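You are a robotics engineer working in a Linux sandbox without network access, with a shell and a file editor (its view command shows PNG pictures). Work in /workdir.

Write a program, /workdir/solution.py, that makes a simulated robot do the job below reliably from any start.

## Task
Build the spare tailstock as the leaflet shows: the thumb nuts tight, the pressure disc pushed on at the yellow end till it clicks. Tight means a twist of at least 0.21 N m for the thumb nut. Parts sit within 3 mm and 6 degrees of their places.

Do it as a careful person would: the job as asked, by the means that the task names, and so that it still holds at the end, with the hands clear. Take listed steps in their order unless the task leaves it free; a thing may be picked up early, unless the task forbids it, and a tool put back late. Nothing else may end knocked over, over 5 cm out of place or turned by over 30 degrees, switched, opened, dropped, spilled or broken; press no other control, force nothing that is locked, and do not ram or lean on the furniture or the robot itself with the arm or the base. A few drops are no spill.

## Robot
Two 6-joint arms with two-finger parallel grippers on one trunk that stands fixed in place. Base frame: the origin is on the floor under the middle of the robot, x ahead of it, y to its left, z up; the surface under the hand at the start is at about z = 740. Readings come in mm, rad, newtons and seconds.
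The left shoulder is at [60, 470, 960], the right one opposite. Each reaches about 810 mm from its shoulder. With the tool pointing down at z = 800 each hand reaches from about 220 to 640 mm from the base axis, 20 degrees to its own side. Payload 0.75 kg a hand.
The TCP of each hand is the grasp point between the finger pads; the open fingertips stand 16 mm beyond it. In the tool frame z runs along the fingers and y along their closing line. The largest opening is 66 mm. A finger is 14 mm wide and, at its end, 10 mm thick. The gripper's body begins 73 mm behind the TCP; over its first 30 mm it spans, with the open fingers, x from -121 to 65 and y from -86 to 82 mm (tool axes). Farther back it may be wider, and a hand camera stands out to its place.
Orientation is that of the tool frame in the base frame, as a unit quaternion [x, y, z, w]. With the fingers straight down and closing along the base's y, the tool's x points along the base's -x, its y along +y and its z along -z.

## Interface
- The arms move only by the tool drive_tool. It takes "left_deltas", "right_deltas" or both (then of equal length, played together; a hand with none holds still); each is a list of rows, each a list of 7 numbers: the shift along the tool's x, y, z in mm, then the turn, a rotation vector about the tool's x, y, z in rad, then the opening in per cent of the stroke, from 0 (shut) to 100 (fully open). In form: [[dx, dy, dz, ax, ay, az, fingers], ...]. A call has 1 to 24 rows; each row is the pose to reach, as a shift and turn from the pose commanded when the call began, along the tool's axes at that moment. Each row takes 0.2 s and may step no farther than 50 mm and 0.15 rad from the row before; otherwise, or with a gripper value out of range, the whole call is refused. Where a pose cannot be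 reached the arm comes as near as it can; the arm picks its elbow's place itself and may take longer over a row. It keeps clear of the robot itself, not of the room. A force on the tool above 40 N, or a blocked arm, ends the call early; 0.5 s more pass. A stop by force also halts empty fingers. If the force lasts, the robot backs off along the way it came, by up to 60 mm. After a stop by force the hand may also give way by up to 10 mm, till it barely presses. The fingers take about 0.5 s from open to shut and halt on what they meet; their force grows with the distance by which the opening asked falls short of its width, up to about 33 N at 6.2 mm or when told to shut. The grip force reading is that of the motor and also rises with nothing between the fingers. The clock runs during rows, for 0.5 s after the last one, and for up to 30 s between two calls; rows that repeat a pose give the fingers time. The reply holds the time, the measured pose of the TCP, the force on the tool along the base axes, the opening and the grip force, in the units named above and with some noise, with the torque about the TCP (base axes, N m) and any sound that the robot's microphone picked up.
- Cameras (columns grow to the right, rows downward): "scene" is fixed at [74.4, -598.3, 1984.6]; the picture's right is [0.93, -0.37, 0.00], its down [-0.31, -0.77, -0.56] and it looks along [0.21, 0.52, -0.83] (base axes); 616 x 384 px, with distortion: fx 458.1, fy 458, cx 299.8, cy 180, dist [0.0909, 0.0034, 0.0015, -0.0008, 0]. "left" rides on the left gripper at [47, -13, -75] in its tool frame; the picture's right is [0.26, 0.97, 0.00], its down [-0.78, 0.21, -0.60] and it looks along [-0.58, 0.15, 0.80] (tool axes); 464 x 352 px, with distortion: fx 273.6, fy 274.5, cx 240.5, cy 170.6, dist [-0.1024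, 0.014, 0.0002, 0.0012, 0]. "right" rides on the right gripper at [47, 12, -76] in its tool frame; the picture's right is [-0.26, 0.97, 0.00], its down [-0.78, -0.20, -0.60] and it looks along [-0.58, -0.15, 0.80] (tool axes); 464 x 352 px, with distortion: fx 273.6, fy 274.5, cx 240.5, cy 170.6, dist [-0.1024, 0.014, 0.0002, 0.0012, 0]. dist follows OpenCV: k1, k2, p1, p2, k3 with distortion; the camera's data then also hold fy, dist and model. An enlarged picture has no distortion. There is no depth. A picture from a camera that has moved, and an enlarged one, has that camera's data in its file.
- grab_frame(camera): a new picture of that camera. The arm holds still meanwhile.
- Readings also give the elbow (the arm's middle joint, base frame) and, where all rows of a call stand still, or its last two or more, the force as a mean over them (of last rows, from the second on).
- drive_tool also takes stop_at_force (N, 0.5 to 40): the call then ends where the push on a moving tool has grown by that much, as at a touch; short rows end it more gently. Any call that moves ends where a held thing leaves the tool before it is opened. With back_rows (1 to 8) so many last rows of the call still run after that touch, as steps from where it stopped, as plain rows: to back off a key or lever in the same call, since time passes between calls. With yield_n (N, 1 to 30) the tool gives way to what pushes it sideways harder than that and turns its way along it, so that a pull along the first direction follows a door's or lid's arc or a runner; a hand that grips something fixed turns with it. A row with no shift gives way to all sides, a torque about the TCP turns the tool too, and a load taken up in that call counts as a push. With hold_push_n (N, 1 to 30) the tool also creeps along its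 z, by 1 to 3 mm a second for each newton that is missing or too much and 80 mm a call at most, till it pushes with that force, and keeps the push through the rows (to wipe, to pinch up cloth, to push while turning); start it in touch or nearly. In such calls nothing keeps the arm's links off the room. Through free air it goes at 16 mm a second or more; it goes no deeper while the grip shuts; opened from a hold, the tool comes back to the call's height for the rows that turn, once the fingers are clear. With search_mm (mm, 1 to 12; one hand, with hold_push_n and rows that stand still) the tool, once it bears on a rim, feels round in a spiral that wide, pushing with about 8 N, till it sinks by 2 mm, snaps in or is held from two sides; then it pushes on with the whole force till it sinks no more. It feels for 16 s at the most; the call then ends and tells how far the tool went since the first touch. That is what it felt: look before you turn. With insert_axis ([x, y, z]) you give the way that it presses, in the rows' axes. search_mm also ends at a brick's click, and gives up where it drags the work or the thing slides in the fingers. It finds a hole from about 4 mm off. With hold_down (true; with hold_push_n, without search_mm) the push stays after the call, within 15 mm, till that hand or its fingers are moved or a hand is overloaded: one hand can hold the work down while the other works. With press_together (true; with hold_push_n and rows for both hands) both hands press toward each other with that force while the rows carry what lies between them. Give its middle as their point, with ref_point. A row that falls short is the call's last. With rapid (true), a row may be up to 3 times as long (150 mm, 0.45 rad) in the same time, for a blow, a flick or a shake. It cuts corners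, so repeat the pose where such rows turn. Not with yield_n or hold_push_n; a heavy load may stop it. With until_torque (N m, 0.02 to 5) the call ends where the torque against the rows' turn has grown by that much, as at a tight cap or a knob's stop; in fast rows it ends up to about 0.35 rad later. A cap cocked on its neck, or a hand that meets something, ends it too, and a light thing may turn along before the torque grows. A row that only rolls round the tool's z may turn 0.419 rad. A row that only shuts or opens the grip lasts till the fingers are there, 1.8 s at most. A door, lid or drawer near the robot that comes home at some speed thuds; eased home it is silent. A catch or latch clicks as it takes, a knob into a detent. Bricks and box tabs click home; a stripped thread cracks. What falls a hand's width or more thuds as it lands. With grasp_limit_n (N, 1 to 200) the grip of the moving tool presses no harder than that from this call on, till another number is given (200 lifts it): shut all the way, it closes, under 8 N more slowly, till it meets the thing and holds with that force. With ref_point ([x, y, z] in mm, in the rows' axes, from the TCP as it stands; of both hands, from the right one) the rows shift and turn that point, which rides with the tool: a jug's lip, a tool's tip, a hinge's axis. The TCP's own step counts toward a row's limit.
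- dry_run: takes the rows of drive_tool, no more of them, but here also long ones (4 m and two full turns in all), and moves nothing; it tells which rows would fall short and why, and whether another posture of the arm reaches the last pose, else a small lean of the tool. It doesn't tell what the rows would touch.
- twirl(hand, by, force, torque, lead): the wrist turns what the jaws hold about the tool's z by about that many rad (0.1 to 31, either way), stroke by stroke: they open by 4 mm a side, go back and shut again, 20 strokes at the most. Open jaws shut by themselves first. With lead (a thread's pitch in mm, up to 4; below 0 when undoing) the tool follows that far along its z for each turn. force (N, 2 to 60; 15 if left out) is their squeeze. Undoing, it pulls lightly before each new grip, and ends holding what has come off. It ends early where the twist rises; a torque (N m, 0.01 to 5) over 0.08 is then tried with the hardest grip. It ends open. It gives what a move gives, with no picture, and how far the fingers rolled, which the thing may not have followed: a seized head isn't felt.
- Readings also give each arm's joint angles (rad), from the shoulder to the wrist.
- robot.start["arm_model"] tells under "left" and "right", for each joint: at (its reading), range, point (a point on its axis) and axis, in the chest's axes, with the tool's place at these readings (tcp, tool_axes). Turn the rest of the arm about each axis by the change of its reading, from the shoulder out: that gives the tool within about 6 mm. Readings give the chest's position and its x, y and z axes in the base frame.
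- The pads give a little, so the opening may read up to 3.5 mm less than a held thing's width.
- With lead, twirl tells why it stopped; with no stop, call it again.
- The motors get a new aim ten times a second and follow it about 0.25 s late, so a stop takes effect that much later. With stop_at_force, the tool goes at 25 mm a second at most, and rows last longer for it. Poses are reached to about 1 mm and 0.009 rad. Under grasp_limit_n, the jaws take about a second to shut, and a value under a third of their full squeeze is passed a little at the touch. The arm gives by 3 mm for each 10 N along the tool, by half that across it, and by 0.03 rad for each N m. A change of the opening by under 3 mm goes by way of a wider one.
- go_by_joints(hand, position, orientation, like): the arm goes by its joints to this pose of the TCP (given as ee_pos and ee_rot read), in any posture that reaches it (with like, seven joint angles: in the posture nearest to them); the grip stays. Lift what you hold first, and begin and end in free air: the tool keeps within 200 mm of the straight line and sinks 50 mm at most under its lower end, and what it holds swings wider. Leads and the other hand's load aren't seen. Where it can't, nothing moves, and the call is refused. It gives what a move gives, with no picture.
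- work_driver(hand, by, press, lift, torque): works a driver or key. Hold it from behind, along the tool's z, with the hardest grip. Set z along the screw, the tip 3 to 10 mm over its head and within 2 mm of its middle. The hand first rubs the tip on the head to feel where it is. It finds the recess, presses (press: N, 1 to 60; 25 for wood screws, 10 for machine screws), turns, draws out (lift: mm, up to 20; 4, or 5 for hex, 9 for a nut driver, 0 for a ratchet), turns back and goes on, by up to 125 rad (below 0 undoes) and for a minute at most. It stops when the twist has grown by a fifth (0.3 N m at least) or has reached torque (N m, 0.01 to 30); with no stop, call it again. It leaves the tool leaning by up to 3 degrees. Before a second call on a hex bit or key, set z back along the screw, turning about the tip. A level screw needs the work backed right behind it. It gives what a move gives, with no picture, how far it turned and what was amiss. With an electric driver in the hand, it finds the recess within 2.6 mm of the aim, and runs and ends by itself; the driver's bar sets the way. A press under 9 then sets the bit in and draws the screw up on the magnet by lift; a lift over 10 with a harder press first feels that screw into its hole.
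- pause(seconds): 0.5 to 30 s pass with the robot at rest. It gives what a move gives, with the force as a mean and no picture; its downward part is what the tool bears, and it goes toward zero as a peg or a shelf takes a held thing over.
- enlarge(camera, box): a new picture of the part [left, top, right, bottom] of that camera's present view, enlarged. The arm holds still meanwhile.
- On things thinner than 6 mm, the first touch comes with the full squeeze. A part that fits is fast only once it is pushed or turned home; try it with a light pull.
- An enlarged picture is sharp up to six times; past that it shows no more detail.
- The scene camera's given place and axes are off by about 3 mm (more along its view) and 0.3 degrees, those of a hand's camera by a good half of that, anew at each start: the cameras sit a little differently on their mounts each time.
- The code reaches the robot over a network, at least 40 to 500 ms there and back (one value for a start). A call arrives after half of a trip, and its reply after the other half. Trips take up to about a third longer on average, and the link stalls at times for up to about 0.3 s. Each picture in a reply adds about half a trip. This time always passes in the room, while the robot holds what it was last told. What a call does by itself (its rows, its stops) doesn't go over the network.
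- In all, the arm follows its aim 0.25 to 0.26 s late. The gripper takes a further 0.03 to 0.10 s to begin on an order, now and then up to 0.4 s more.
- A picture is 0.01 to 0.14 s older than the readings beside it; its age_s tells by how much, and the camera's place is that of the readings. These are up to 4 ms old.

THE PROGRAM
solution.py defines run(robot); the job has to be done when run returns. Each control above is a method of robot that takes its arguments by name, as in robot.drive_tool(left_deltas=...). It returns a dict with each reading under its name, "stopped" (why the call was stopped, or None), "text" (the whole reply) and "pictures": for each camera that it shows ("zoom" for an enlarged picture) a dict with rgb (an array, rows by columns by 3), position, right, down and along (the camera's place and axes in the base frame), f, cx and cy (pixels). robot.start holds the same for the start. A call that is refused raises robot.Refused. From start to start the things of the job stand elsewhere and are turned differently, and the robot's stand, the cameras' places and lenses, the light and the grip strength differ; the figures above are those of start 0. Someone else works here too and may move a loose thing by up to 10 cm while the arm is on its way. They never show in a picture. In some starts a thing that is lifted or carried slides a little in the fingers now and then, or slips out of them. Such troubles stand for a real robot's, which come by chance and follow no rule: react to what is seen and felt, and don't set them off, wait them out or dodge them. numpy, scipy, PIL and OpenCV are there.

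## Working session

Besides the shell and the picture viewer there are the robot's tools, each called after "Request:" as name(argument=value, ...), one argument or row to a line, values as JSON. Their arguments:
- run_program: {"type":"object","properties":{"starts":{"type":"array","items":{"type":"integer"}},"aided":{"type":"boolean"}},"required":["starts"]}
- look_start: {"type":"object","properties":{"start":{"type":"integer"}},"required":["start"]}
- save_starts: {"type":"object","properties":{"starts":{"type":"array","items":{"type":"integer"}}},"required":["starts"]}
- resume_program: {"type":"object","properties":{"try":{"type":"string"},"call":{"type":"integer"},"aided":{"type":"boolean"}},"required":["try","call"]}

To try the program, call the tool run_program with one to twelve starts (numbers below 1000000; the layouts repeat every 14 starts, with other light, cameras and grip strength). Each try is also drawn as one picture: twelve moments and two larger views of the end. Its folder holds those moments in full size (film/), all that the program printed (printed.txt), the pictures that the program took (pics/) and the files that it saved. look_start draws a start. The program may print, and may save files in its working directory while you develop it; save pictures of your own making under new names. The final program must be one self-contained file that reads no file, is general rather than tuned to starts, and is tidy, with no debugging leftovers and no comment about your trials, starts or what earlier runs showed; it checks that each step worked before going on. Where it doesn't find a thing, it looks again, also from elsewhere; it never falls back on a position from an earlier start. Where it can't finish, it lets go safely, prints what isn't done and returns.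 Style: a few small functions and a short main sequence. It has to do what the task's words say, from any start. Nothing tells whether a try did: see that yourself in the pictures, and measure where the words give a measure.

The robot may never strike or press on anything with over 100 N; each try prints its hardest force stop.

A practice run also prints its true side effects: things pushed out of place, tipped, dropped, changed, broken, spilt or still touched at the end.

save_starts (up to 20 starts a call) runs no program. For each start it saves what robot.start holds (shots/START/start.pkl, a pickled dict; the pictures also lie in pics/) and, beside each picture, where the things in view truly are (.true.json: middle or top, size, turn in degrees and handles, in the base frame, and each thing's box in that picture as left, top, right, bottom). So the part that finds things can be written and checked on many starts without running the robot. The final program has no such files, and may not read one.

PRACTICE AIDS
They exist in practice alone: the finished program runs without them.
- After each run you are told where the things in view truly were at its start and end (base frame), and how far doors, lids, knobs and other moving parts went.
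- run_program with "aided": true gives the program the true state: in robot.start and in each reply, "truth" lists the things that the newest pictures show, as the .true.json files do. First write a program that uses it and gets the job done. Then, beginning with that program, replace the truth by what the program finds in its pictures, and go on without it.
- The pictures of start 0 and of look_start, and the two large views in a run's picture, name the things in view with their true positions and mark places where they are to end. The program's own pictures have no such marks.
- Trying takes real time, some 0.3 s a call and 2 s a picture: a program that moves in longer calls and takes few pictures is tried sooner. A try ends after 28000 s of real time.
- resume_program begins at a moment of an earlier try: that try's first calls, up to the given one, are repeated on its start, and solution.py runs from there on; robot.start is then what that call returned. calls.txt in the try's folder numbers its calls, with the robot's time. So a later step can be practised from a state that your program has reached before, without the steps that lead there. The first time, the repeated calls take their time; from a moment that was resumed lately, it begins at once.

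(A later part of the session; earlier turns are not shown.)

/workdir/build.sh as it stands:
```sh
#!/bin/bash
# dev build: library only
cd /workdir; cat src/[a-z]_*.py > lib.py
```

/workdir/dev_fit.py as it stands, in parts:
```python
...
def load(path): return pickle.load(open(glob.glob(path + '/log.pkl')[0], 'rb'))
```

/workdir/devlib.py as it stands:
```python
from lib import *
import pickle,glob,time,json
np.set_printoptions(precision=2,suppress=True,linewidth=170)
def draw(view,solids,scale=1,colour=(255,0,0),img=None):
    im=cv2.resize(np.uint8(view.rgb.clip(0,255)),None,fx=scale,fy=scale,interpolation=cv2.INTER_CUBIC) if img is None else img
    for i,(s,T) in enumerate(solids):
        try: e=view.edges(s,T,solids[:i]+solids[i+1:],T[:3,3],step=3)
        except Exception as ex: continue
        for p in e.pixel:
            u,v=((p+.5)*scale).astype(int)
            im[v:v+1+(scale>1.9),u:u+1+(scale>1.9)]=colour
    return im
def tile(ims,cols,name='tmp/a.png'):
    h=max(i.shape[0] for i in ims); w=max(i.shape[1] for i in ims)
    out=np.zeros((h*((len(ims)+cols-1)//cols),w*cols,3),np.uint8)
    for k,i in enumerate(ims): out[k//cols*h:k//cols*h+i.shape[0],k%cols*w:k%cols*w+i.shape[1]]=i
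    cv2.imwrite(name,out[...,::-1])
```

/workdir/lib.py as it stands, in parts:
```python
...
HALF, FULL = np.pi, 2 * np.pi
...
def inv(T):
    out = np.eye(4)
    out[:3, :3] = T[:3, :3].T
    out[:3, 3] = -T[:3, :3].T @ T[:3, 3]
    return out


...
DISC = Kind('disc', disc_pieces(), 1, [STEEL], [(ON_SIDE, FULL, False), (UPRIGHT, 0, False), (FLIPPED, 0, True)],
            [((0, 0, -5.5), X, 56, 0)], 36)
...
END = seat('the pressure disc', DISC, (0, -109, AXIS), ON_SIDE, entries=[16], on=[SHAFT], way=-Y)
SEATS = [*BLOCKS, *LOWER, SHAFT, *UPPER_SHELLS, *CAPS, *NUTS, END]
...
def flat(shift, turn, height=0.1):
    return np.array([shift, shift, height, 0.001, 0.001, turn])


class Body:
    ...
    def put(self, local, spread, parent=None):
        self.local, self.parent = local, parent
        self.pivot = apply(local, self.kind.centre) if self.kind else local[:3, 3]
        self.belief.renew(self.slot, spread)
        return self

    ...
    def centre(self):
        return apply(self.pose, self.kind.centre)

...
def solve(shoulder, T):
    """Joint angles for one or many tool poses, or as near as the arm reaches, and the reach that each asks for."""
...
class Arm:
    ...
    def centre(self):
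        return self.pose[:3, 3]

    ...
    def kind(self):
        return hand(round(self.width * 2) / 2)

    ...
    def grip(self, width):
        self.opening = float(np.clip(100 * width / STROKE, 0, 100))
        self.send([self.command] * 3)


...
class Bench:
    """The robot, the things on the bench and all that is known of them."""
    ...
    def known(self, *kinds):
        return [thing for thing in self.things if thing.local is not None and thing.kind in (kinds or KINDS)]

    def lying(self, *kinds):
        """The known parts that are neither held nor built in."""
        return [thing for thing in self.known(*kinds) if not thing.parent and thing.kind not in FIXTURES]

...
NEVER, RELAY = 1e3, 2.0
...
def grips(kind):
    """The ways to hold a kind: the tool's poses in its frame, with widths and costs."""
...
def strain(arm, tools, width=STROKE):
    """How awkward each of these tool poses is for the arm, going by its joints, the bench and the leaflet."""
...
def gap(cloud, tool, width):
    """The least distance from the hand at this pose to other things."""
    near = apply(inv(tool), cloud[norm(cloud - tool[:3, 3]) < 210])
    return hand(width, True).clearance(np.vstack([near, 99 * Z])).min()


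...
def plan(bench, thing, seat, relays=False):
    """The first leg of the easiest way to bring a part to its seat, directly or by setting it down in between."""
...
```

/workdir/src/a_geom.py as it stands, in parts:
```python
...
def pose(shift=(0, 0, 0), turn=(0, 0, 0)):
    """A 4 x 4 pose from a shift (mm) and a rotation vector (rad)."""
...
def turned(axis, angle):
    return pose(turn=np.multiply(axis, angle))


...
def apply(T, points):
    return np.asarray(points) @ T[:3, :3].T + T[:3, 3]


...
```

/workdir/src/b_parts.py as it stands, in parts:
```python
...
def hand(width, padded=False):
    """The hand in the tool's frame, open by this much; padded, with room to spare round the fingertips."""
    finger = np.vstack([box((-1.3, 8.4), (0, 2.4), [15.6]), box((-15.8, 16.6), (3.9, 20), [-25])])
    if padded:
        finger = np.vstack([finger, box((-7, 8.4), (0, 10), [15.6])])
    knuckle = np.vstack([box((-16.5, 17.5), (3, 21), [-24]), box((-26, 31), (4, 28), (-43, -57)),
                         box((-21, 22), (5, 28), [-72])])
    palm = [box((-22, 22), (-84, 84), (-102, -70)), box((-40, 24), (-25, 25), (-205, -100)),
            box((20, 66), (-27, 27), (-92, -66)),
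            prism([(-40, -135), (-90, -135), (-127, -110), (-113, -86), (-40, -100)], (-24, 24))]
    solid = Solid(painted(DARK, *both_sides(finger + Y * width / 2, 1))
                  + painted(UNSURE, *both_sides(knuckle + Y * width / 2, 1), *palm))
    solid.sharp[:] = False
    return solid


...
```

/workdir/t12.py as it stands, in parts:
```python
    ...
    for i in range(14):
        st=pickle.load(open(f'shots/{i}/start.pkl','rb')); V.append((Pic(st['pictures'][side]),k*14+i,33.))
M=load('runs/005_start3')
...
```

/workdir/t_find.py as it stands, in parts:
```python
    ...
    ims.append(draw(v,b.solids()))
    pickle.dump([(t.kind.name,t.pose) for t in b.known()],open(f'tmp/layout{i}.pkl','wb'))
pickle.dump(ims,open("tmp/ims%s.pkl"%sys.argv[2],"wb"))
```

View /workdir/start0/pics/000_scene.png

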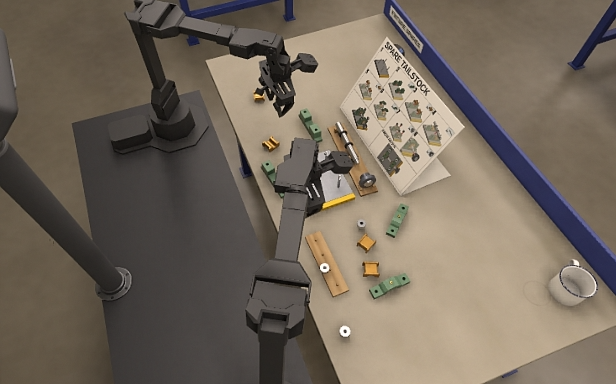

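View /workdir/tmp/o0.png

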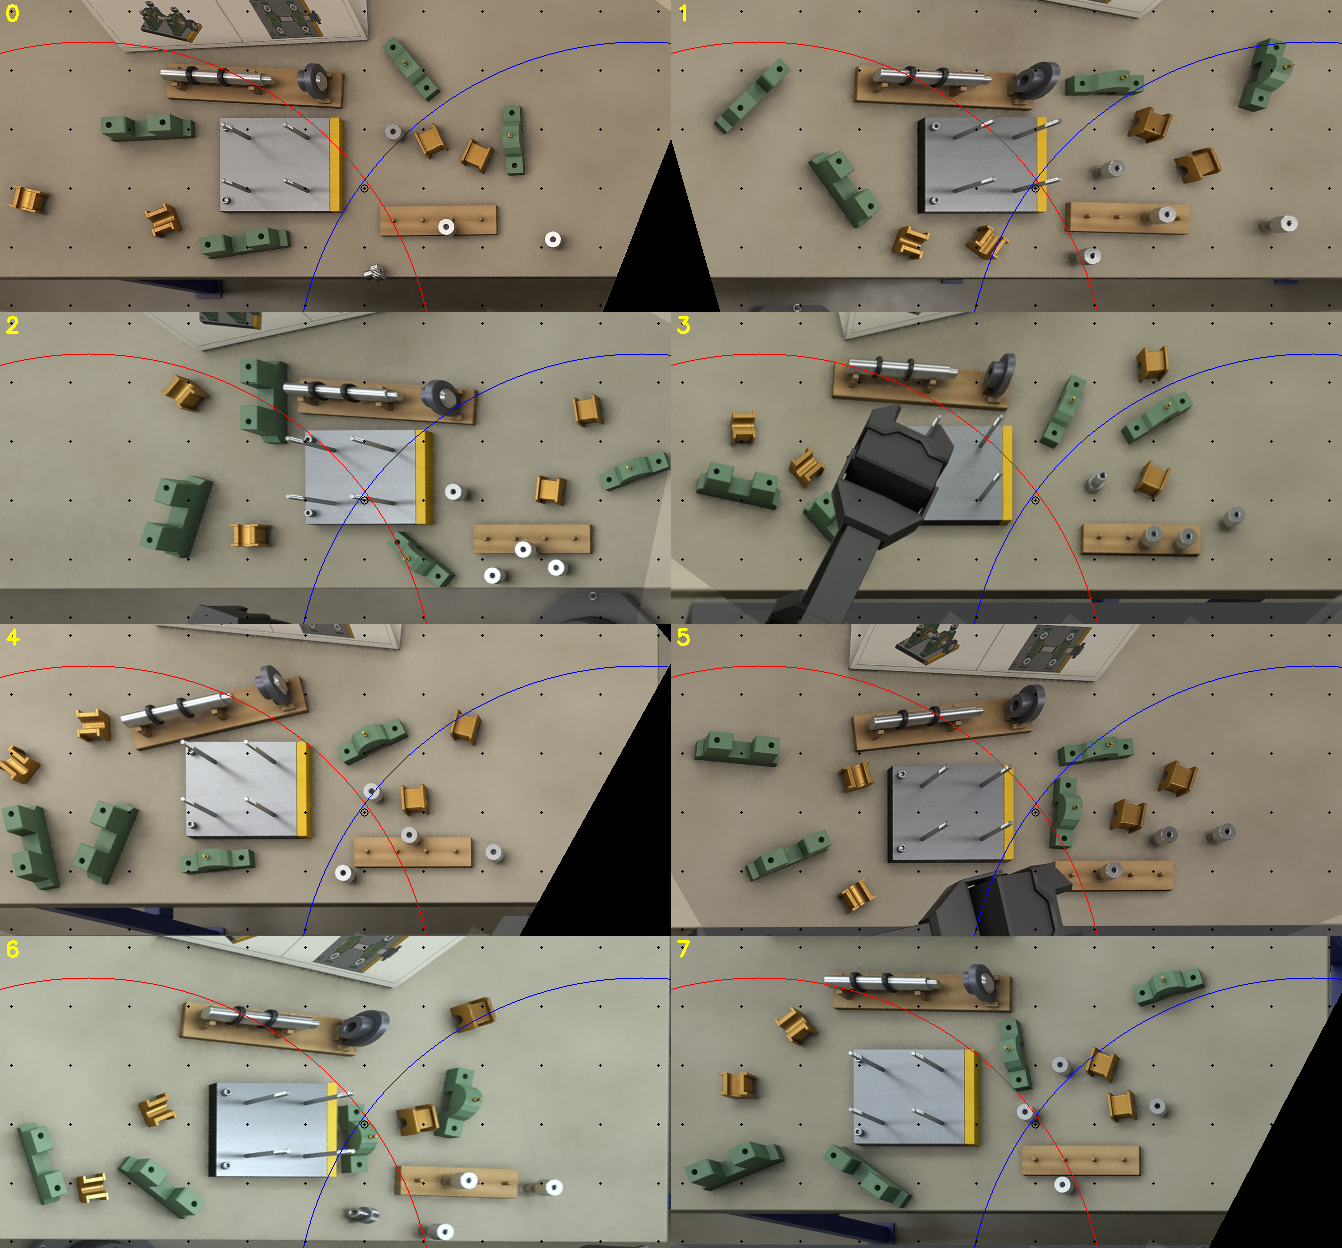

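```bash
cd /workdir; ./build.sh; cat > t_plan.py <<'EOF'
from devlib import *
import sys,lib
class R:
    def __init__(s,i): s.start=pickle.load(open(f'shots/{i}/start.pkl','rb'))
for i in eval(sys.argv[1]):
    b=Bench(R(i))
    for name,T in pickle.load(open(f'tmp/layout{i}.pkl','rb')):
        th=next(t for t in b.things if t.kind.name==name and t.local is None); th.put(T,flat(5,.03))
    for a in b.arms: a.parked=True
    print('layout',i,'plate',b.plate.centre.round())
    t0=time.time(); out=[]
    for seat in SEATS:
        for leg in range(4):
            ly=b.lying(seat.kind)
            if not ly: out.append(seat.kind.name+':MISSING'); break
            p=min((plan(b,t,seat) for t in ly),key=lambda p:p.cost)
            T0=p.thing.pose@p.start@p.grip.pose
            goal=(b.plate.pose@seat.pose if p.relay is None else p.relay)@p.end
            T1=goal@p.grip.pose
            out.append('%s:%s%.1f(%d,%d)%s'%(seat.kind.name[:3],p.arm.side[0],p.cost-2*p.legs,np.degrees(np.arccos(-T0[2,2].clip(-1,1))),np.degrees(np.arccos(-T1[2,2].clip(-1,1))),'' if p.relay is None else '>'))
            if p.cost>NEVER: out[-1]+='NEVER%s'%p.thing.centre.round(); p.thing.put(inv(b.plate.pose)@b.plate.pose@seat.pose,flat(1,.01),b.plate); break
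            if p.relay is None:
                p.thing.put(inv(b.plate.pose)@goal,flat(1,.01),b.plate); break
            p.thing.put(goal,flat(1,.01))
    print('   ',' '.join(out),round(time.time()-t0,1))
EOF
export OMP_NUM_THREADS=1 OPENBLAS_NUM_THREADS=1; (python3 t_plan.py "range(7)" > tmp/p0.txt 2>&1 &  python3 t_plan.py "range(7,14)" > tmp/p1.txt 2>&1; wait); cat tmp/p0.txt tmp/p1.txt
```

```text
layout 0 plate [440. 143. 781.]
    blo:l0.6(0,0) blo:l0.6(0,0) she:l0.6(0,0) she:l0.6(0,0) spi:l0.8(19,0) she:r1.2(9,10)> she:l1.1(0,0) she:r1.2(9,10)> she:l1.1(0,0) cap:r1.2(9,9)> cap:l1.1(0,0) cap:r2.3(30,29)> cap:l1.1(0,0) nut:r0.7(4,4)> nut:l0.6(0,0) nut:r0.7(4,4)> nut:l0.6(0,0) nut:r1.1(14,15)> nut:l0.9(0,0) nut:r3.0(34,55)> nut:l0.6(0,0) dis:l1000.7(9,14)NEVER[572.  73. 777.] 43.1
layout 1 plate [439.  90. 781.]
    blo:l0.9(4,4) blo:l0.8(5,5) she:l0.7(9,9) she:l0.6(0,0) spi:l0.8(19,0) she:r2.3(24,24) she:r1.1(0,0)> she:l1.1(0,0) cap:r3.1(29,29) cap:r5.8(44,45)> cap:l1.1(0,0) nut:l1.4(5,4) nut:r0.6(0,0)> nut:l0.6(0,0) nut:r2.1(0,0)> nut:l2.1(4,5) nut:r1.8(36,34)> nut:l0.6(0,0) dis:r3.3(43,39) 30.4
layout 2 plate [440.  -5. 781.]
    blo:l2.1(19,19) blo:l0.8(5,5) she:l2.7(29,30) she:l1.5(14,15) spi:r2.9(43,20) she:r1.3(0,0) she:r3.0(24,25) cap:r1.2(4,5) cap:l2.5(15,15) nut:r1.9(0,0)> nut:l1.9(4,5) nut:r3.3(9,10) nut:r1.7(4,5) nut:r0.6(0,0) dis:r0.8(20,0) 11.9
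layout 3 plate [444. 144. 781.]
    blo:l0.6(0,0) block:MISSING she:l0.6(0,0) she:l0.7(10,9) spi:l0.8(20,0) she:r1.1(0,0)> she:l1.1(0,0) she:r1.3(24,25)> she:l0.7(0,0) cap:r1.1(0,0)> cap:l1.1(0,0) cap:l4.2(50,50) nut:r0.6(0,0)> nut:l0.6(0,0) nut:r0.6(0,0)> nut:l0.6(0,0) nut:r0.9(0,0)> nut:l0.9(0,0) nut:l1000.6(179,0)NEVER[ 431. -103.  754.] dis:l1000.7(10,14)NEVER[592.  76. 777.] 26.9
layout 4 plate [439. 199. 781.]
    blo:l0.6(0,0) blo:l0.6(0,0) she:l0.6(0,0) she:l0.8(15,15) spi:l0.6(10,0) she:l3.2(24,24) she:r1.5(19,20)> she:l1.1(0,0) cap:l1.1(0,0) cap:l2.6(35,34) nut:l0.6(0,0) nut:l2.5(4,4) nut:r0.8(14,15)> nut:l0.6(0,0) nut:l3.8(10,9) dis:l2.1(29,0) 14.3
layout 5 plate [398. 144. 781.]
    blo:l0.6(0,0) blo:l0.7(0,0) she:l0.6(0,0) she:l0.6(4,5) spi:l0.6(9,0) she:r3.0(24,24) she:r2.8(25,25)> she:l2.2(20,20) cap:l2.4(24,25) cap:r2.4(9,9)> cap:l2.3(29,30) nut:r0.6(0,0)> nut:l0.6(0,0) nut:r0.6(0,0)> nut:l0.6(0,0) nut:r1.8(36,34)> nut:l0.6(0,0) nut:MISSING dis:l2.1(24,15) 14.7
layout 6 plate [390. 155. 781.]
    blo:l0.6(0,0) blo:l0.7(0,0) she:l0.6(0,0) she:r1000.6(0,179)NEVER[408. -90. 750.] spi:l0.8(20,0) she:r2.6(25,25)> she:l1.9(20,20) shell:MISSING cap:l1.8(20,20) cap:r1.7(0,0)> cap:l1.7(29,29) nut:l2.0(5,4) nut:r0.6(0,0)> nut:l0.6(0,0) nut:r1.8(41,29)> nut:l0.6(0,0) nut:l2.0(21,50)> nut:l0.6(0,0) dis:l1.5(22,10) 18.2
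layout 7 plate [446. 204. 781.]
    blo:l0.6(0,0) blo:l0.7(0,0) she:l0.6(0,0) she:l0.8(10,10) spi:l0.8(20,0) she:r1.5(19,20)> she:l1.1(0,0) she:r1.5(20,20)> she:l1.1(0,0) cap:l2.9(25,25) cap:l1000.6(0,0)NEVER[ 636. -225.  759.] nut:l0.9(0,0) nut:l1.2(5,4) nut:r0.8(14,15)> nut:l0.6(0,0) nut:r0.8(15,15)> nut:l0.6(0,0) dis:l3.0(33,14) 27.5
layout 8 plate [397. 150. 781.]
    blo:l0.6(0,0) blo:l0.6(0,0) she:l0.6(0,0) she:l0.6(0,0) spi:l0.8(20,0) she:r3.3(25,25) she:l1000.6(90,0)NEVER[ 490. -192.  763.] cap:l1.4(4,4) cap:l1000.6(0,0)NEVER[535. -54. 759.] nut:r0.6(0,0)> nut:l0.6(0,0) nut:r0.6(0,0)> nut:l0.6(0,0) nut:l3.8(9,9) nut:l1000.6(89,0)NEVER[709. 258. 754.] dis:l1.4(20,4) 16.9
layout 9 plate [447.   0. 781.]
    blo:l2.2(20,20) blo:l2.1(20,20) she:l2.6(29,29) she:l0.7(4,4) spi:l1.2(27,22) she:r1.4(4,4) she:r3.0(25,24) cap:r1.3(10,9) cap:r3.6(40,39) nut:r2.0(0,0)> nut:l2.0(4,4) nut:r3.8(9,9) nut:r2.2(4,4) nut:r1000.6(179,0)NEVER[353. -61. 754.] dis:r1000.6(0,0)NEVER[643. -62. 777.] 17.7
layout 10 plate [386.  -9. 781.]
    blo:l1.8(14,15) blo:l0.8(4,4) she:l1.8(25,24) she:l1.9(10,9) spi:l1.2(22,20) she:r1.1(0,0) she:r1.8(15,14) cap:r1.5(0,0) cap:r2.9(20,19) nut:l1.6(25,25)> nut:l0.9(0,0) nut:r1.4(4,4) nut:r0.7(0,0) nut:r0.6(0,0) dis:r0.6(9,0) 17.6
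layout 11 plate [445.  83. 781.]
    blo:l1.0(9,10) blo:l0.6(0,0) she:l0.7(10,10) she:l2.5(19,20) spi:l0.8(20,0) she:r2.3(24,24) she:r1.2(9,10)> she:l1.1(0,0) cap:r2.9(39,40) cap:l1000.6(0,0)NEVER[ 649. -124.  759.] nut:r0.7(4,4)> nut:l0.6(0,0) nut:r0.7(4,4)> nut:l0.6(0,0) nut:r3.2(4,4)> nut:l3.2(10,10) nut:r2.6(4,4) dis:r3.7(41,29) 19.1
layout 12 plate [445. 145. 781.]
    blo:l0.6(0,0) blo:l0.6(0,0) she:l0.6(0,0) she:l1.0(10,10) spi:l0.8(20,0) she:r1.1(0,0)> she:l1.1(0,0) she:r1.1(0,0)> she:l1.1(0,0) cap:r2.0(30,29)> cap:l1.1(0,0) cap:r3.4(34,35)> cap:l1.1(0,0) nut:l0.6(0,0) nut:l2.2(4,4) nut:r0.9(0,0)> nut:l0.9(0,0) nut:r0.6(0,0)> nut:l0.6(0,0) dis:l4.0(35,20) 21.4
layout 13 plate [388.  42. 781.]
    blo:l1.0(9,9) blo:l0.6(0,0) she:l0.8(9,9) she:l0.6(0,0) spi:l0.7(11,5) she:r1.3(4,4) shell:MISSING cap:r1.3(9,9) cap:r4.7(39,39) nut:r3.1(44,45)> nut:l0.6(0,0) nut:r1.4(15,14)> nut:l1.1(20,20)> nut:l0.6(0,0) nut:l4.9(28,10)> nut:l4.2(34,55)> nut:r1.8(4,4) nut:MISSING dis:r0.9(22,9) 13.5
```

```bash
cd /workdir; cat > t.py <<'EOF'
from devlib import *
class R:
    def __init__(s,i): s.start=pickle.load(open(f'shots/{i}/start.pkl','rb'))
for i in (0,3):
    b=Bench(R(i))
    for name,T in pickle.load(open(f'tmp/layout{i}.pkl','rb')):
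        th=next(t for t in b.things if t.kind.name==name and t.local is None); th.put(T,flat(5,.03))
    d=b.lying(DISC)[0]; print(d.pose, b.plate.pose@END.pose)
    print([ (round(np.degrees(np.arctan2(g.pose[1,2],g.pose[2,2]))),) for g in grips(DISC)])
    for a in b.arms:
        for st in (d.pose,b.plate.pose@END.pose):
            c=np.array([strain(a,st@DISC.symmetries@g.pose,66).min() for g in grips(DISC)])
            print(a.side,c.round(1)[::3])
EOF
python3 t.py; python3 - <<'EOF'
import json,glob
for i in range(14):
    t=json.load(open(glob.glob(f'/workdir/shots/{i}/pics/*scene*.true.json')[0]))
    if i==0: print(t)
    break
EOF
```

```text
[[  1.     0.     0.05 572.3 ]
 [ -0.05   0.     1.    73.43]
 [  0.    -1.     0.   777.07]
 [  0.     0.     0.     1.  ]] [[  1.    -0.    -0.   440.46]
 [  0.    -0.     1.    35.48]
 [ -0.    -1.    -0.   792.31]
 [  0.     0.     0.     1.  ]]
[(0,), (5,), (10,), (15,), (20,), (25,), (30,), (35,), (40,), (45,), (50,), (55,), (60,), (65,), (70,), (75,), (80,), (85,), (90,), (95,), (100,), (105,), (110,), (115,), (120,), (125,), (130,), (135,), (140,), (145,), (150,), (155,), (160,), (165,), (170,), (175,), (180,), (-175,), (-170,), (-165,), (-160,), (-155,), (-150,), (-145,), (-140,), (-135,), (-130,), (-125,), (-120,), (-115,), (-110,), (-105,), (-100,), (-95,), (-90,), (-85,), (-80,), (-75,), (-70,), (-65,), (-60,), (-55,), (-50,), (-45,), (-40,), (-35,), (-30,), (-25,), (-20,), (-15,), (-10,), (-5,)]
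left [1000.  1000.  1000.  1000.  1000.  1000.     0.9    0.8    1.1    2.2 1000.  1000.  1000.  1000.     3.8    1.5    1.1    0.8    0.7 1000.  1000.  1000.  1000.  1000. ]
left [1000.  1000.  1000.  1000.  1000.     1.     0.1    0.1    0.4    0.9 1000.  1000.  1000.  1000.     1.5    0.9    0.4    0.1    0.1    0.8 1000.  1000.  1000.  1000. ]
right [1000. 1000. 1000. 1000. 1000. 1000. 1000. 1000. 1000. 1000. 1000. 1000. 1000. 1000. 1000. 1000. 1000. 1000. 1000. 1000. 1000. 1000. 1000. 1000.]
right [1000.  1000.     1.5    0.9    0.4    0.3    0.8 1000.  1000.  1000.  1000.  1000.  1000.  1000.  1000.  1000.  1000.  1000.     0.9    0.2    0.4    0.9 1000.  1000. ]
[[  0.99   0.     0.1  591.78]
 [ -0.1   -0.     0.99  75.91]
 [  0.    -1.    -0.   777.07]
 [  0.     0.     0.     1.  ]] [[  1.     0.    -0.   443.94]
 [  0.    -0.     1.    37.39]
 [  0.    -1.    -0.   792.32]
 [  0.     0.     0.     1.  ]]
[(0,), (5,), (10,), (15,), (20,), (25,), (30,), (35,), (40,), (45,), (50,), (55,), (60,), (65,), (70,), (75,), (80,), (85,), (90,), (95,), (100,), (105,), (110,), (115,), (120,), (125,), (130,), (135,), (140,), (145,), (150,), (155,), (160,), (165,), (170,), (175,), (180,), (-175,), (-170,), (-165,), (-160,), (-155,), (-150,), (-145,), (-140,), (-135,), (-130,), (-125,), (-120,), (-115,), (-110,), (-105,), (-100,), (-95,), (-90,), (-85,), (-80,), (-75,), (-70,), (-65,), (-60,), (-55,), (-50,), (-45,), (-40,), (-35,), (-30,), (-25,), (-20,), (-15,), (-10,), (-5,)]
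left [1000.  1000.  1000.  1000.  1000.  1000.     0.9    0.9    1.2    2.5 1000.  1000.  1000.  1000.     4.1    1.6    1.2    0.9    0.9 1000.  1000.  1000.  1000.  1000. ]
left [1000.  1000.  1000.  1000.  1000.     1.     0.1    0.1    0.4    0.9 1000.  1000.  1000.  1000.     1.5    0.9    0.4    0.1    0.1    0.8 1000.  1000.  1000.  1000. ]
right [1000. 1000. 1000. 1000. 1000. 1000. 1000. 1000. 1000. 1000. 1000. 1000. 1000. 1000. 1000. 1000. 1000. 1000. 1000. 1000. 1000. 1000. 1000. 1000.]
right [1000.  1000.     1.5    0.9    0.4    0.3    0.9 1000.  1000.  1000.  1000.  1000.  1000.  1000.  1000.  1000.  1000.  1000.     1.     0.3    0.4    0.9 1000.  1000. ]Traceback (most recent call last):
  File "<stdin>", line 3, in <module>
IndexError: list index out of range
```

```bash
cd /workdir; cat > t.py <<'EOF'
from devlib import *
class R:
    def __init__(s,i): s.start=pickle.load(open(f'shots/{i}/start.pkl','rb'))
for i in (0,3):
    b=Bench(R(i))
    for name,T in pickle.load(open(f'tmp/layout{i}.pkl','rb')):
        th=next(t for t in b.things if t.kind.name==name and t.local is None); th.put(T,flat(5,.03))
    d=b.lying(DISC)[0]
    for t in b.known(): print(t.kind.name,t.centre.round(),end='; ')
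    p=plan(b,d,END); print(p.cost,p.legs)
    a=b.arms[0]
    g=grips(DISC)[21]
    c=strain(a,d.pose@DISC.symmetries@g.pose,66); T=d.pose@DISC.symmetries[c.argmin()]@g.pose
    for t in b.known():
        if t is not d: print(t.kind.name,round(gap(apply(t.pose,t.kind.cloud),T,66),1),end='; ')
EOF
python3 t.py; ls shots/0 shots/0/pics | head -20
```

```text
plate [440. 143. 781.]; spindle rest [578. 190. 745.]; nut board [ 347. -123.  749.]; block [500. 366. 761.]; block [307. 202. 761.]; cap [ 485. -253.  759.]; cap [605. -77. 759.]; shell [ 456. -191.  750.]; shell [381. 570. 750.]; shell [345. 343. 750.]; shell [ 481. -113.  750.]; disc [572.  73. 777.]; spindle [581. 233. 773.]; nut [ 311. -323.  754.]; nut [492. -55. 754.]; nut [255. -16. 754.]; nut [ 330. -146.  763.]; 3.806720101491149 1
plate -8.2; spindle rest 2.2; nut board 83.4; block 83.4; block 83.4; cap 83.4; cap 81.5; shell 83.4; shell 83.4; shell 83.4; shell 83.4; spindle 47.0; nut 83.4; nut 73.5; nut 83.4; nut 83.4; plate [444. 144. 781.]; spindle rest [600. 193. 745.]; nut board [ 337. -182.  749.]; block [419. 505. 761.]; cap [ 544. -209.  759.]; cap [554. -49. 759.]; shell [456. 389. 750.]; shell [523. 498. 750.]; shell [ 633. -199.  750.]; shell [ 436. -198.  750.]; disc [592.  76. 777.]; spindle [605. 237. 773.]; nut [ 431. -103.  754.]; nut [ 365. -329.  754.]; nut [ 324. -241.  763.]; nut [ 328. -183.  763.]; 4.39776571530262 1
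plate -13.8; spindle rest 2.0; nut board 83.4; block 83.4; cap 83.4; cap 81.5; shell 83.4; shell 83.4; shell 83.4; shell 83.4; spindle 45.3; nut 83.4; nut 83.4; nut 83.4; nut 83.4; shots/0:
pics
start.pkl

shots/0/pics:
000_left.json
000_left.png
000_right.json
000_right.png
000_scene.json
000_scene.png
```

```bash
cd /workdir; cat > t.py <<'EOF'
from devlib import *
class R:
    def __init__(s,i): s.start=pickle.load(open(f'shots/{i}/start.pkl','rb'))
for i in (0,3,12,7,11,1,9):
    b=Bench(R(i))
    for name,T in pickle.load(open(f'tmp/layout{i}.pkl','rb')):
        if name in ('plate','spindle rest','disc'):
            th=next(t for t in b.things if t.kind.name==name and t.local is None); th.put(T,flat(5,.03))
    d=b.lying(DISC)[0]
    for s in SEATS[:-1]:
        th=next(t for t in b.things if t.kind is s.kind and t.local is None); th.put(s.pose,flat(5,.03),b.plate)
    cloud=b.cloud(but=d)
    print('layout',i,d.centre.round(),b.plate.centre.round(),d.pose[:3,2].round(2))
    for a in b.arms:
      for padz in (9,13):
        res=[]
        for pitch in np.arange(0,360,5):
            G=pose((0,0,-5.5))@turned(Z,HALF/2)@turned(Y,np.radians(pitch))@pose((-2,0,-padz))
            sy=np.array([turned(Z,np.radians(k)) for k in np.arange(0,360,5)])
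            T=d.pose@sy@G; c=strain(a,T,66)
            for k in np.flatnonzero(c<NEVER):
                res.append((round(float(gap(cloud,T[k],66)),1),int(pitch),T[k][:3,2].round(2),round(c[k],1),int(solve(a.shoulder,T[k])[1])))
        res.sort(key=lambda r:-r[0]); print('  ',a.side,padz,len(res),*res[:3])
EOF
python3 t.py | sed 's/array//g; s/np.float64//g'
```

```text
layout 0 [572.  73. 777.] [440. 143. 781.] [0.05 1.   0.  ]
   left 9 177 (10.7, 225, ([-0.04, -0.71, -0.71]), (3.7), 580) (9.8, 220, ([-0.04, -0.76, -0.64]), (3.9), 576) (9.5, 135, ([-0.04, -0.71, -0.71]), (3.7), 579)
   left 13 197 (12.6, 125, ([-0.03, -0.57, -0.82]), (3.4), 588) (12.6, 235, ([-0.03, -0.57, -0.82]), (3.4), 590) (12.3, 230, ([-0.03, -0.64, -0.77]), (3.4), 584)
   right 9 0
   right 13 5 (0.5, 45, ([ 0.44,  0.68, -0.58]), (2.3), 576) (-0.6, 315, ([ 0.44,  0.68, -0.58]), (2.7), 575) (-1.5, 55, ([ 0.56,  0.55, -0.63]), (2.0), 579)
layout 3 [592.  76. 777.] [444. 144. 781.] [ 0.1   0.99 -0.  ]
   left 9 143 (10.1, 135, ([ 0.05, -0.72, -0.7 ]), (3.4), 578) (9.1, 220, ([ 0.03, -0.77, -0.63]), (3.6), 578) (8.7, 225, ([ 0.05, -0.72, -0.7 ]), (3.2), 579)
   left 13 163 (9.4, 225, ([ 0.11, -0.72, -0.68]), (2.4), 565) (9.2, 225, ([ 0.05, -0.72, -0.7 ]), (3.1), 577) (9.1, 220, ([ 0.03, -0.77, -0.63]), (3.5), 576)
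   right 9 0
   right 13 0
layout 12 [614.  32. 777.] [445. 145. 781.] [-0.01  1.   -0.  ]
   left 9 52 (1.0, 220, ([ 0.28, -0.76, -0.58]), (2.4), 575) (0.6, 250, ([ 0.47, -0.34, -0.81]), (2.1), 589) (0.3, 110, ([ 0.47, -0.34, -0.81]), (2.1), 588)
   left 13 68 (1.7, 255, ([ 0.56, -0.25, -0.79]), (1.8), 585) (1.2, 250, ([ 0.54, -0.34, -0.77]), (1.5), 576) (1.0, 250, ([ 0.47, -0.34, -0.81]), (2.0), 587)
   right 9 0
   right 13 3 (-3.9, 60, ([ 0.61,  0.5 , -0.61]), (2.2), 578) (-4.2, 45, ([ 0.5 ,  0.71, -0.5 ]), (3.4), 570) (-4.3, 300, ([ 0.61,  0.5 , -0.61]), (1.9), 577)
layout 7 [627.  79. 777.] [446. 204. 781.] [0.02 1.   0.  ]
   left 9 86 (6.5, 235, ([ 0.27, -0.58, -0.77]), (2.0), 580) (6.0, 240, ([ 0.29, -0.5 , -0.81]), (2.1), 585) (5.9, 220, ([ 0.21, -0.77, -0.6 ]), (2.7), 577)
   left 13 102 (8.9, 240, ([ 0.29, -0.5 , -0.81]), (1.9), 583) (8.9, 245, ([ 0.3 , -0.43, -0.85]), (2.0), 588) (8.6, 225, ([ 0.23, -0.71, -0.66]), (2.2), 574)
   right 9 0
   right 13 0
layout 11 [591.  16. 777.] [445.  83. 781.] [ 0.09  1.   -0.  ]
   left 9 67 (6.3, 130, ([ 0.2 , -0.66, -0.72]), (2.5), 584) (5.4, 230, ([ 0.2 , -0.66, -0.72]), (2.4), 585) (3.7, 130, ([ 0.26, -0.67, -0.69]), (2.0), 573)
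   left 13 87 (6.0, 130, ([ 0.2 , -0.66, -0.72]), (2.3), 582) (5.9, 130, ([ 0.26, -0.67, -0.69]), (1.8), 571) (5.9, 230, ([ 0.26, -0.67, -0.69]), (1.8), 571)
   right 9 53 (7.4, 35, ([ 0.27,  0.8 , -0.54]), (2.7), 572) (6.9, 40, ([ 0.29,  0.74, -0.6 ]), (2.4), 574) (6.3, 45, ([ 0.31,  0.68, -0.66]), (2.3), 578)
   right 13 61 (9.0, 50, ([ 0.32,  0.62, -0.72]), (2.2), 580) (8.9, 55, ([ 0.33,  0.55, -0.77]), (2.3), 587) (8.2, 35, ([ 0.27,  0.8 , -0.54]), (2.5), 569)
layout 1 [569.  33. 777.] [439.  90. 781.] [ 0.08  1.   -0.  ]
   left 9 130 (1.6, 230, ([ 0.08, -0.65, -0.75]), (2.7), 580) (1.4, 130, ([ 0.08, -0.65, -0.75]), (2.7), 579) (1.1, 220, ([ 0.05, -0.77, -0.63]), (3.2), 574)
   left 13 144 (2.1, 230, ([ 0.08, -0.65, -0.75]), (2.5), 578) (1.9, 130, ([ 0.08, -0.65, -0.75]), (2.6), 577) (1.5, 135, ([ 0.13, -0.72, -0.68]), (2.2), 562)
   right 9 60 (7.2, 45, ([ 0.24,  0.69, -0.68]), (2.2), 580) (6.9, 40, ([ 0.23,  0.75, -0.62]), (2.4), 576) (6.3, 315, ([ 0.24,  0.69, -0.68]), (2.5), 579)
   right 13 73 (8.1, 45, ([ 0.24,  0.69, -0.68]), (2.0), 578) (7.6, 40, ([ 0.23,  0.75, -0.62]), (2.2), 573) (7.5, 310, ([ 0.25,  0.63, -0.74]), (2.0), 583)
layout 9 [643. -62. 777.] [447.   0. 781.] [-0.24  0.97 -0.  ]
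   left 9 0
   left 13 0
   right 9 30 (-1.8, 70, ([ 0.44,  0.46, -0.77]), (1.7), 580) (-1.8, 80, ([ 0.51,  0.3 , -0.81]), (1.9), 587) (-1.9, 65, ([ 0.4 ,  0.53, -0.74]), (1.8), 579)
   right 13 57 (2.0, 275, ([ 0.53,  0.22, -0.82]), (1.9), 589) (1.8, 80, ([ 0.51,  0.3 , -0.81]), (1.7), 585) (1.3, 75, ([ 0.48,  0.38, -0.79]), (1.6), 580)
```

```bash
cd /workdir; sed -i 's/box((-22, 22), (-84, 84), (-102, -70))/box((-22, 22), (-84, 84), (-102, -72))/' src/b_parts.py; ./build.sh; cat > t.py <<'EOF'
from devlib import *
class R:
    def __init__(s,i): s.start=pickle.load(open(f'shots/{i}/start.pkl','rb'))
for i in (0,3,12,7,11,1,9):
    b=Bench(R(i))
    for name,T in pickle.load(open(f'tmp/layout{i}.pkl','rb')):
        if name in ('plate','spindle rest','disc'):
            th=next(t for t in b.things if t.kind.name==name and t.local is None); th.put(T,flat(5,.03))
    d=b.lying(DISC)[0]
    for s in SEATS[:-1]:
        th=next(t for t in b.things if t.kind is s.kind and t.local is None); th.put(s.pose,flat(5,.03),b.plate)
    cloud=b.cloud(but=d)
    print('layout',i,d.centre.round(),b.plate.centre.round(),d.pose[:3,2].round(2))
    for a in b.arms:
        res=[]
        for pitch in np.arange(0,360,5):
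            G=pose((0,0,-6))@turned(Z,HALF/2)@turned(Y,np.radians(pitch))@pose((-3,0,-12.5))
            sy=np.array([turned(Z,np.radians(k)) for k in np.arange(0,360,5)])
            r=[]
            for st,w in ((d.pose,66),(b.plate.pose@END.pose,62)):
                T=st@sy@G; c=strain(a,T,66)
                r.append(max([round(float(gap(cloud,T[k],w)),1) for k in np.flatnonzero(c<NEVER)],default=-99))
            res.append((min(r),int(pitch),*r))
        res.sort(key=lambda r:-r[0]); print('  ',a.side,*[r[1:] for r in res[:4]])
EOF
python3 t.py | sed 's/array//g; s/np.float64//g'
```

```text
layout 0 [572.  73. 777.] [440. 143. 781.] [0.05 1.   0.  ]
   left (105, 1.5, 8.8) (255, 1.5, 9.8) (110, 0.9, 3.6) (250, 0.9, 4.6)
   right (45, 0.4, 19.2) (315, -2.0, 19.2) (305, -2.9, 19.8) (320, -3.3, 19.2)
layout 3 [592.  76. 777.] [444. 144. 781.] [ 0.1   0.99 -0.  ]
   left (245, 2.8, -0.8) (115, 2.8, -1.8) (75, -4.1, 20.4) (105, -4.2, 8.8)
   right (0, -99, -99) (5, -99, -99) (10, -99, -99) (15, -99, -99)
layout 12 [614.  32. 777.] [445. 145. 781.] [-0.01  1.   -0.  ]
   left (250, 1.6, 4.6) (255, 1.0, 9.8) (105, 0.2, 8.8) (110, -0.2, 3.6)
   right (60, -3.7, 19.7) (0, -99, -99) (5, -99, -99) (10, -99, -99)
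layout 7 [627.  79. 777.] [446. 204. 781.] [0.02 1.   0.  ]
   left (255, 7.1, 9.8) (105, 6.8, 8.8) (260, 5.0, 14.6) (250, 7.0, 4.6)
   right (0, -99, -99) (5, -99, -99) (10, -99, -99) (15, -99, -99)
layout 11 [591.  16. 777.] [445.  83. 781.] [ 0.09  1.   -0.  ]
   left (240, -4.3, -5.3) (120, -1.0, -5.9) (115, -6.6, -1.8) (235, 0.6, -7.9)
   right (55, 9.5, 19.5) (35, 8.9, 19.2) (50, 8.8, 19.3) (40, 8.3, 19.2)
layout 1 [569.  33. 777.] [439.  90. 781.] [ 0.08  1.   -0.  ]
   left (240, -1.2, -5.3) (115, -5.9, -1.8) (120, -0.7, -5.9) (245, -6.3, -0.8)
   right (45, 8.1, 19.2) (40, 7.8, 19.2) (310, 7.6, 19.5) (35, 7.5, 19.2)
layout 9 [643. -62. 777.] [447.   0. 781.] [-0.24  0.97 -0.  ]
   left (0, -99, -99) (5, -99, -99) (10, -99, -99) (15, -99, -99)
   right (275, 1.6, 21.0) (80, 1.4, 20.7) (75, 0.9, 20.4) (280, 0.8, 20.8)
```

```bash
cd /workdir; ls runs/011_start0 runs/011_start0/pics | head -30; ls pics | head; ls runs/010_start8/film runs/009_start12/pics | head -40
```

```text
runs/011_start0:
calls.txt
film
film.png
log.pkl
pics
printed.txt
solution.py

runs/011_start0/pics:
000_left.json
000_left.png
000_right.json
000_right.png
000_scene.json
000_scene.png
006_zoom.json
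006_zoom.png
007_zoom.json
007_zoom.png
010_zoom.json
010_zoom.png
011_zoom.json
011_zoom.png
015_zoom.json
015_zoom.png
016_zoom.json
016_zoom.png
020_zoom.json
020_zoom.png
runs/009_start12/pics:
000_left.json
000_left.png
000_right.json
000_right.png
000_scene.json
000_scene.png

runs/010_start8/film:
00_0s.png
01_0s.png
02_0s.png
03_0s.png
04_0s.png
05_0s.png
06_3s.png
07_3s.png
08_3s.png
09_3s.png
10_3s.png
11_3s.png
```

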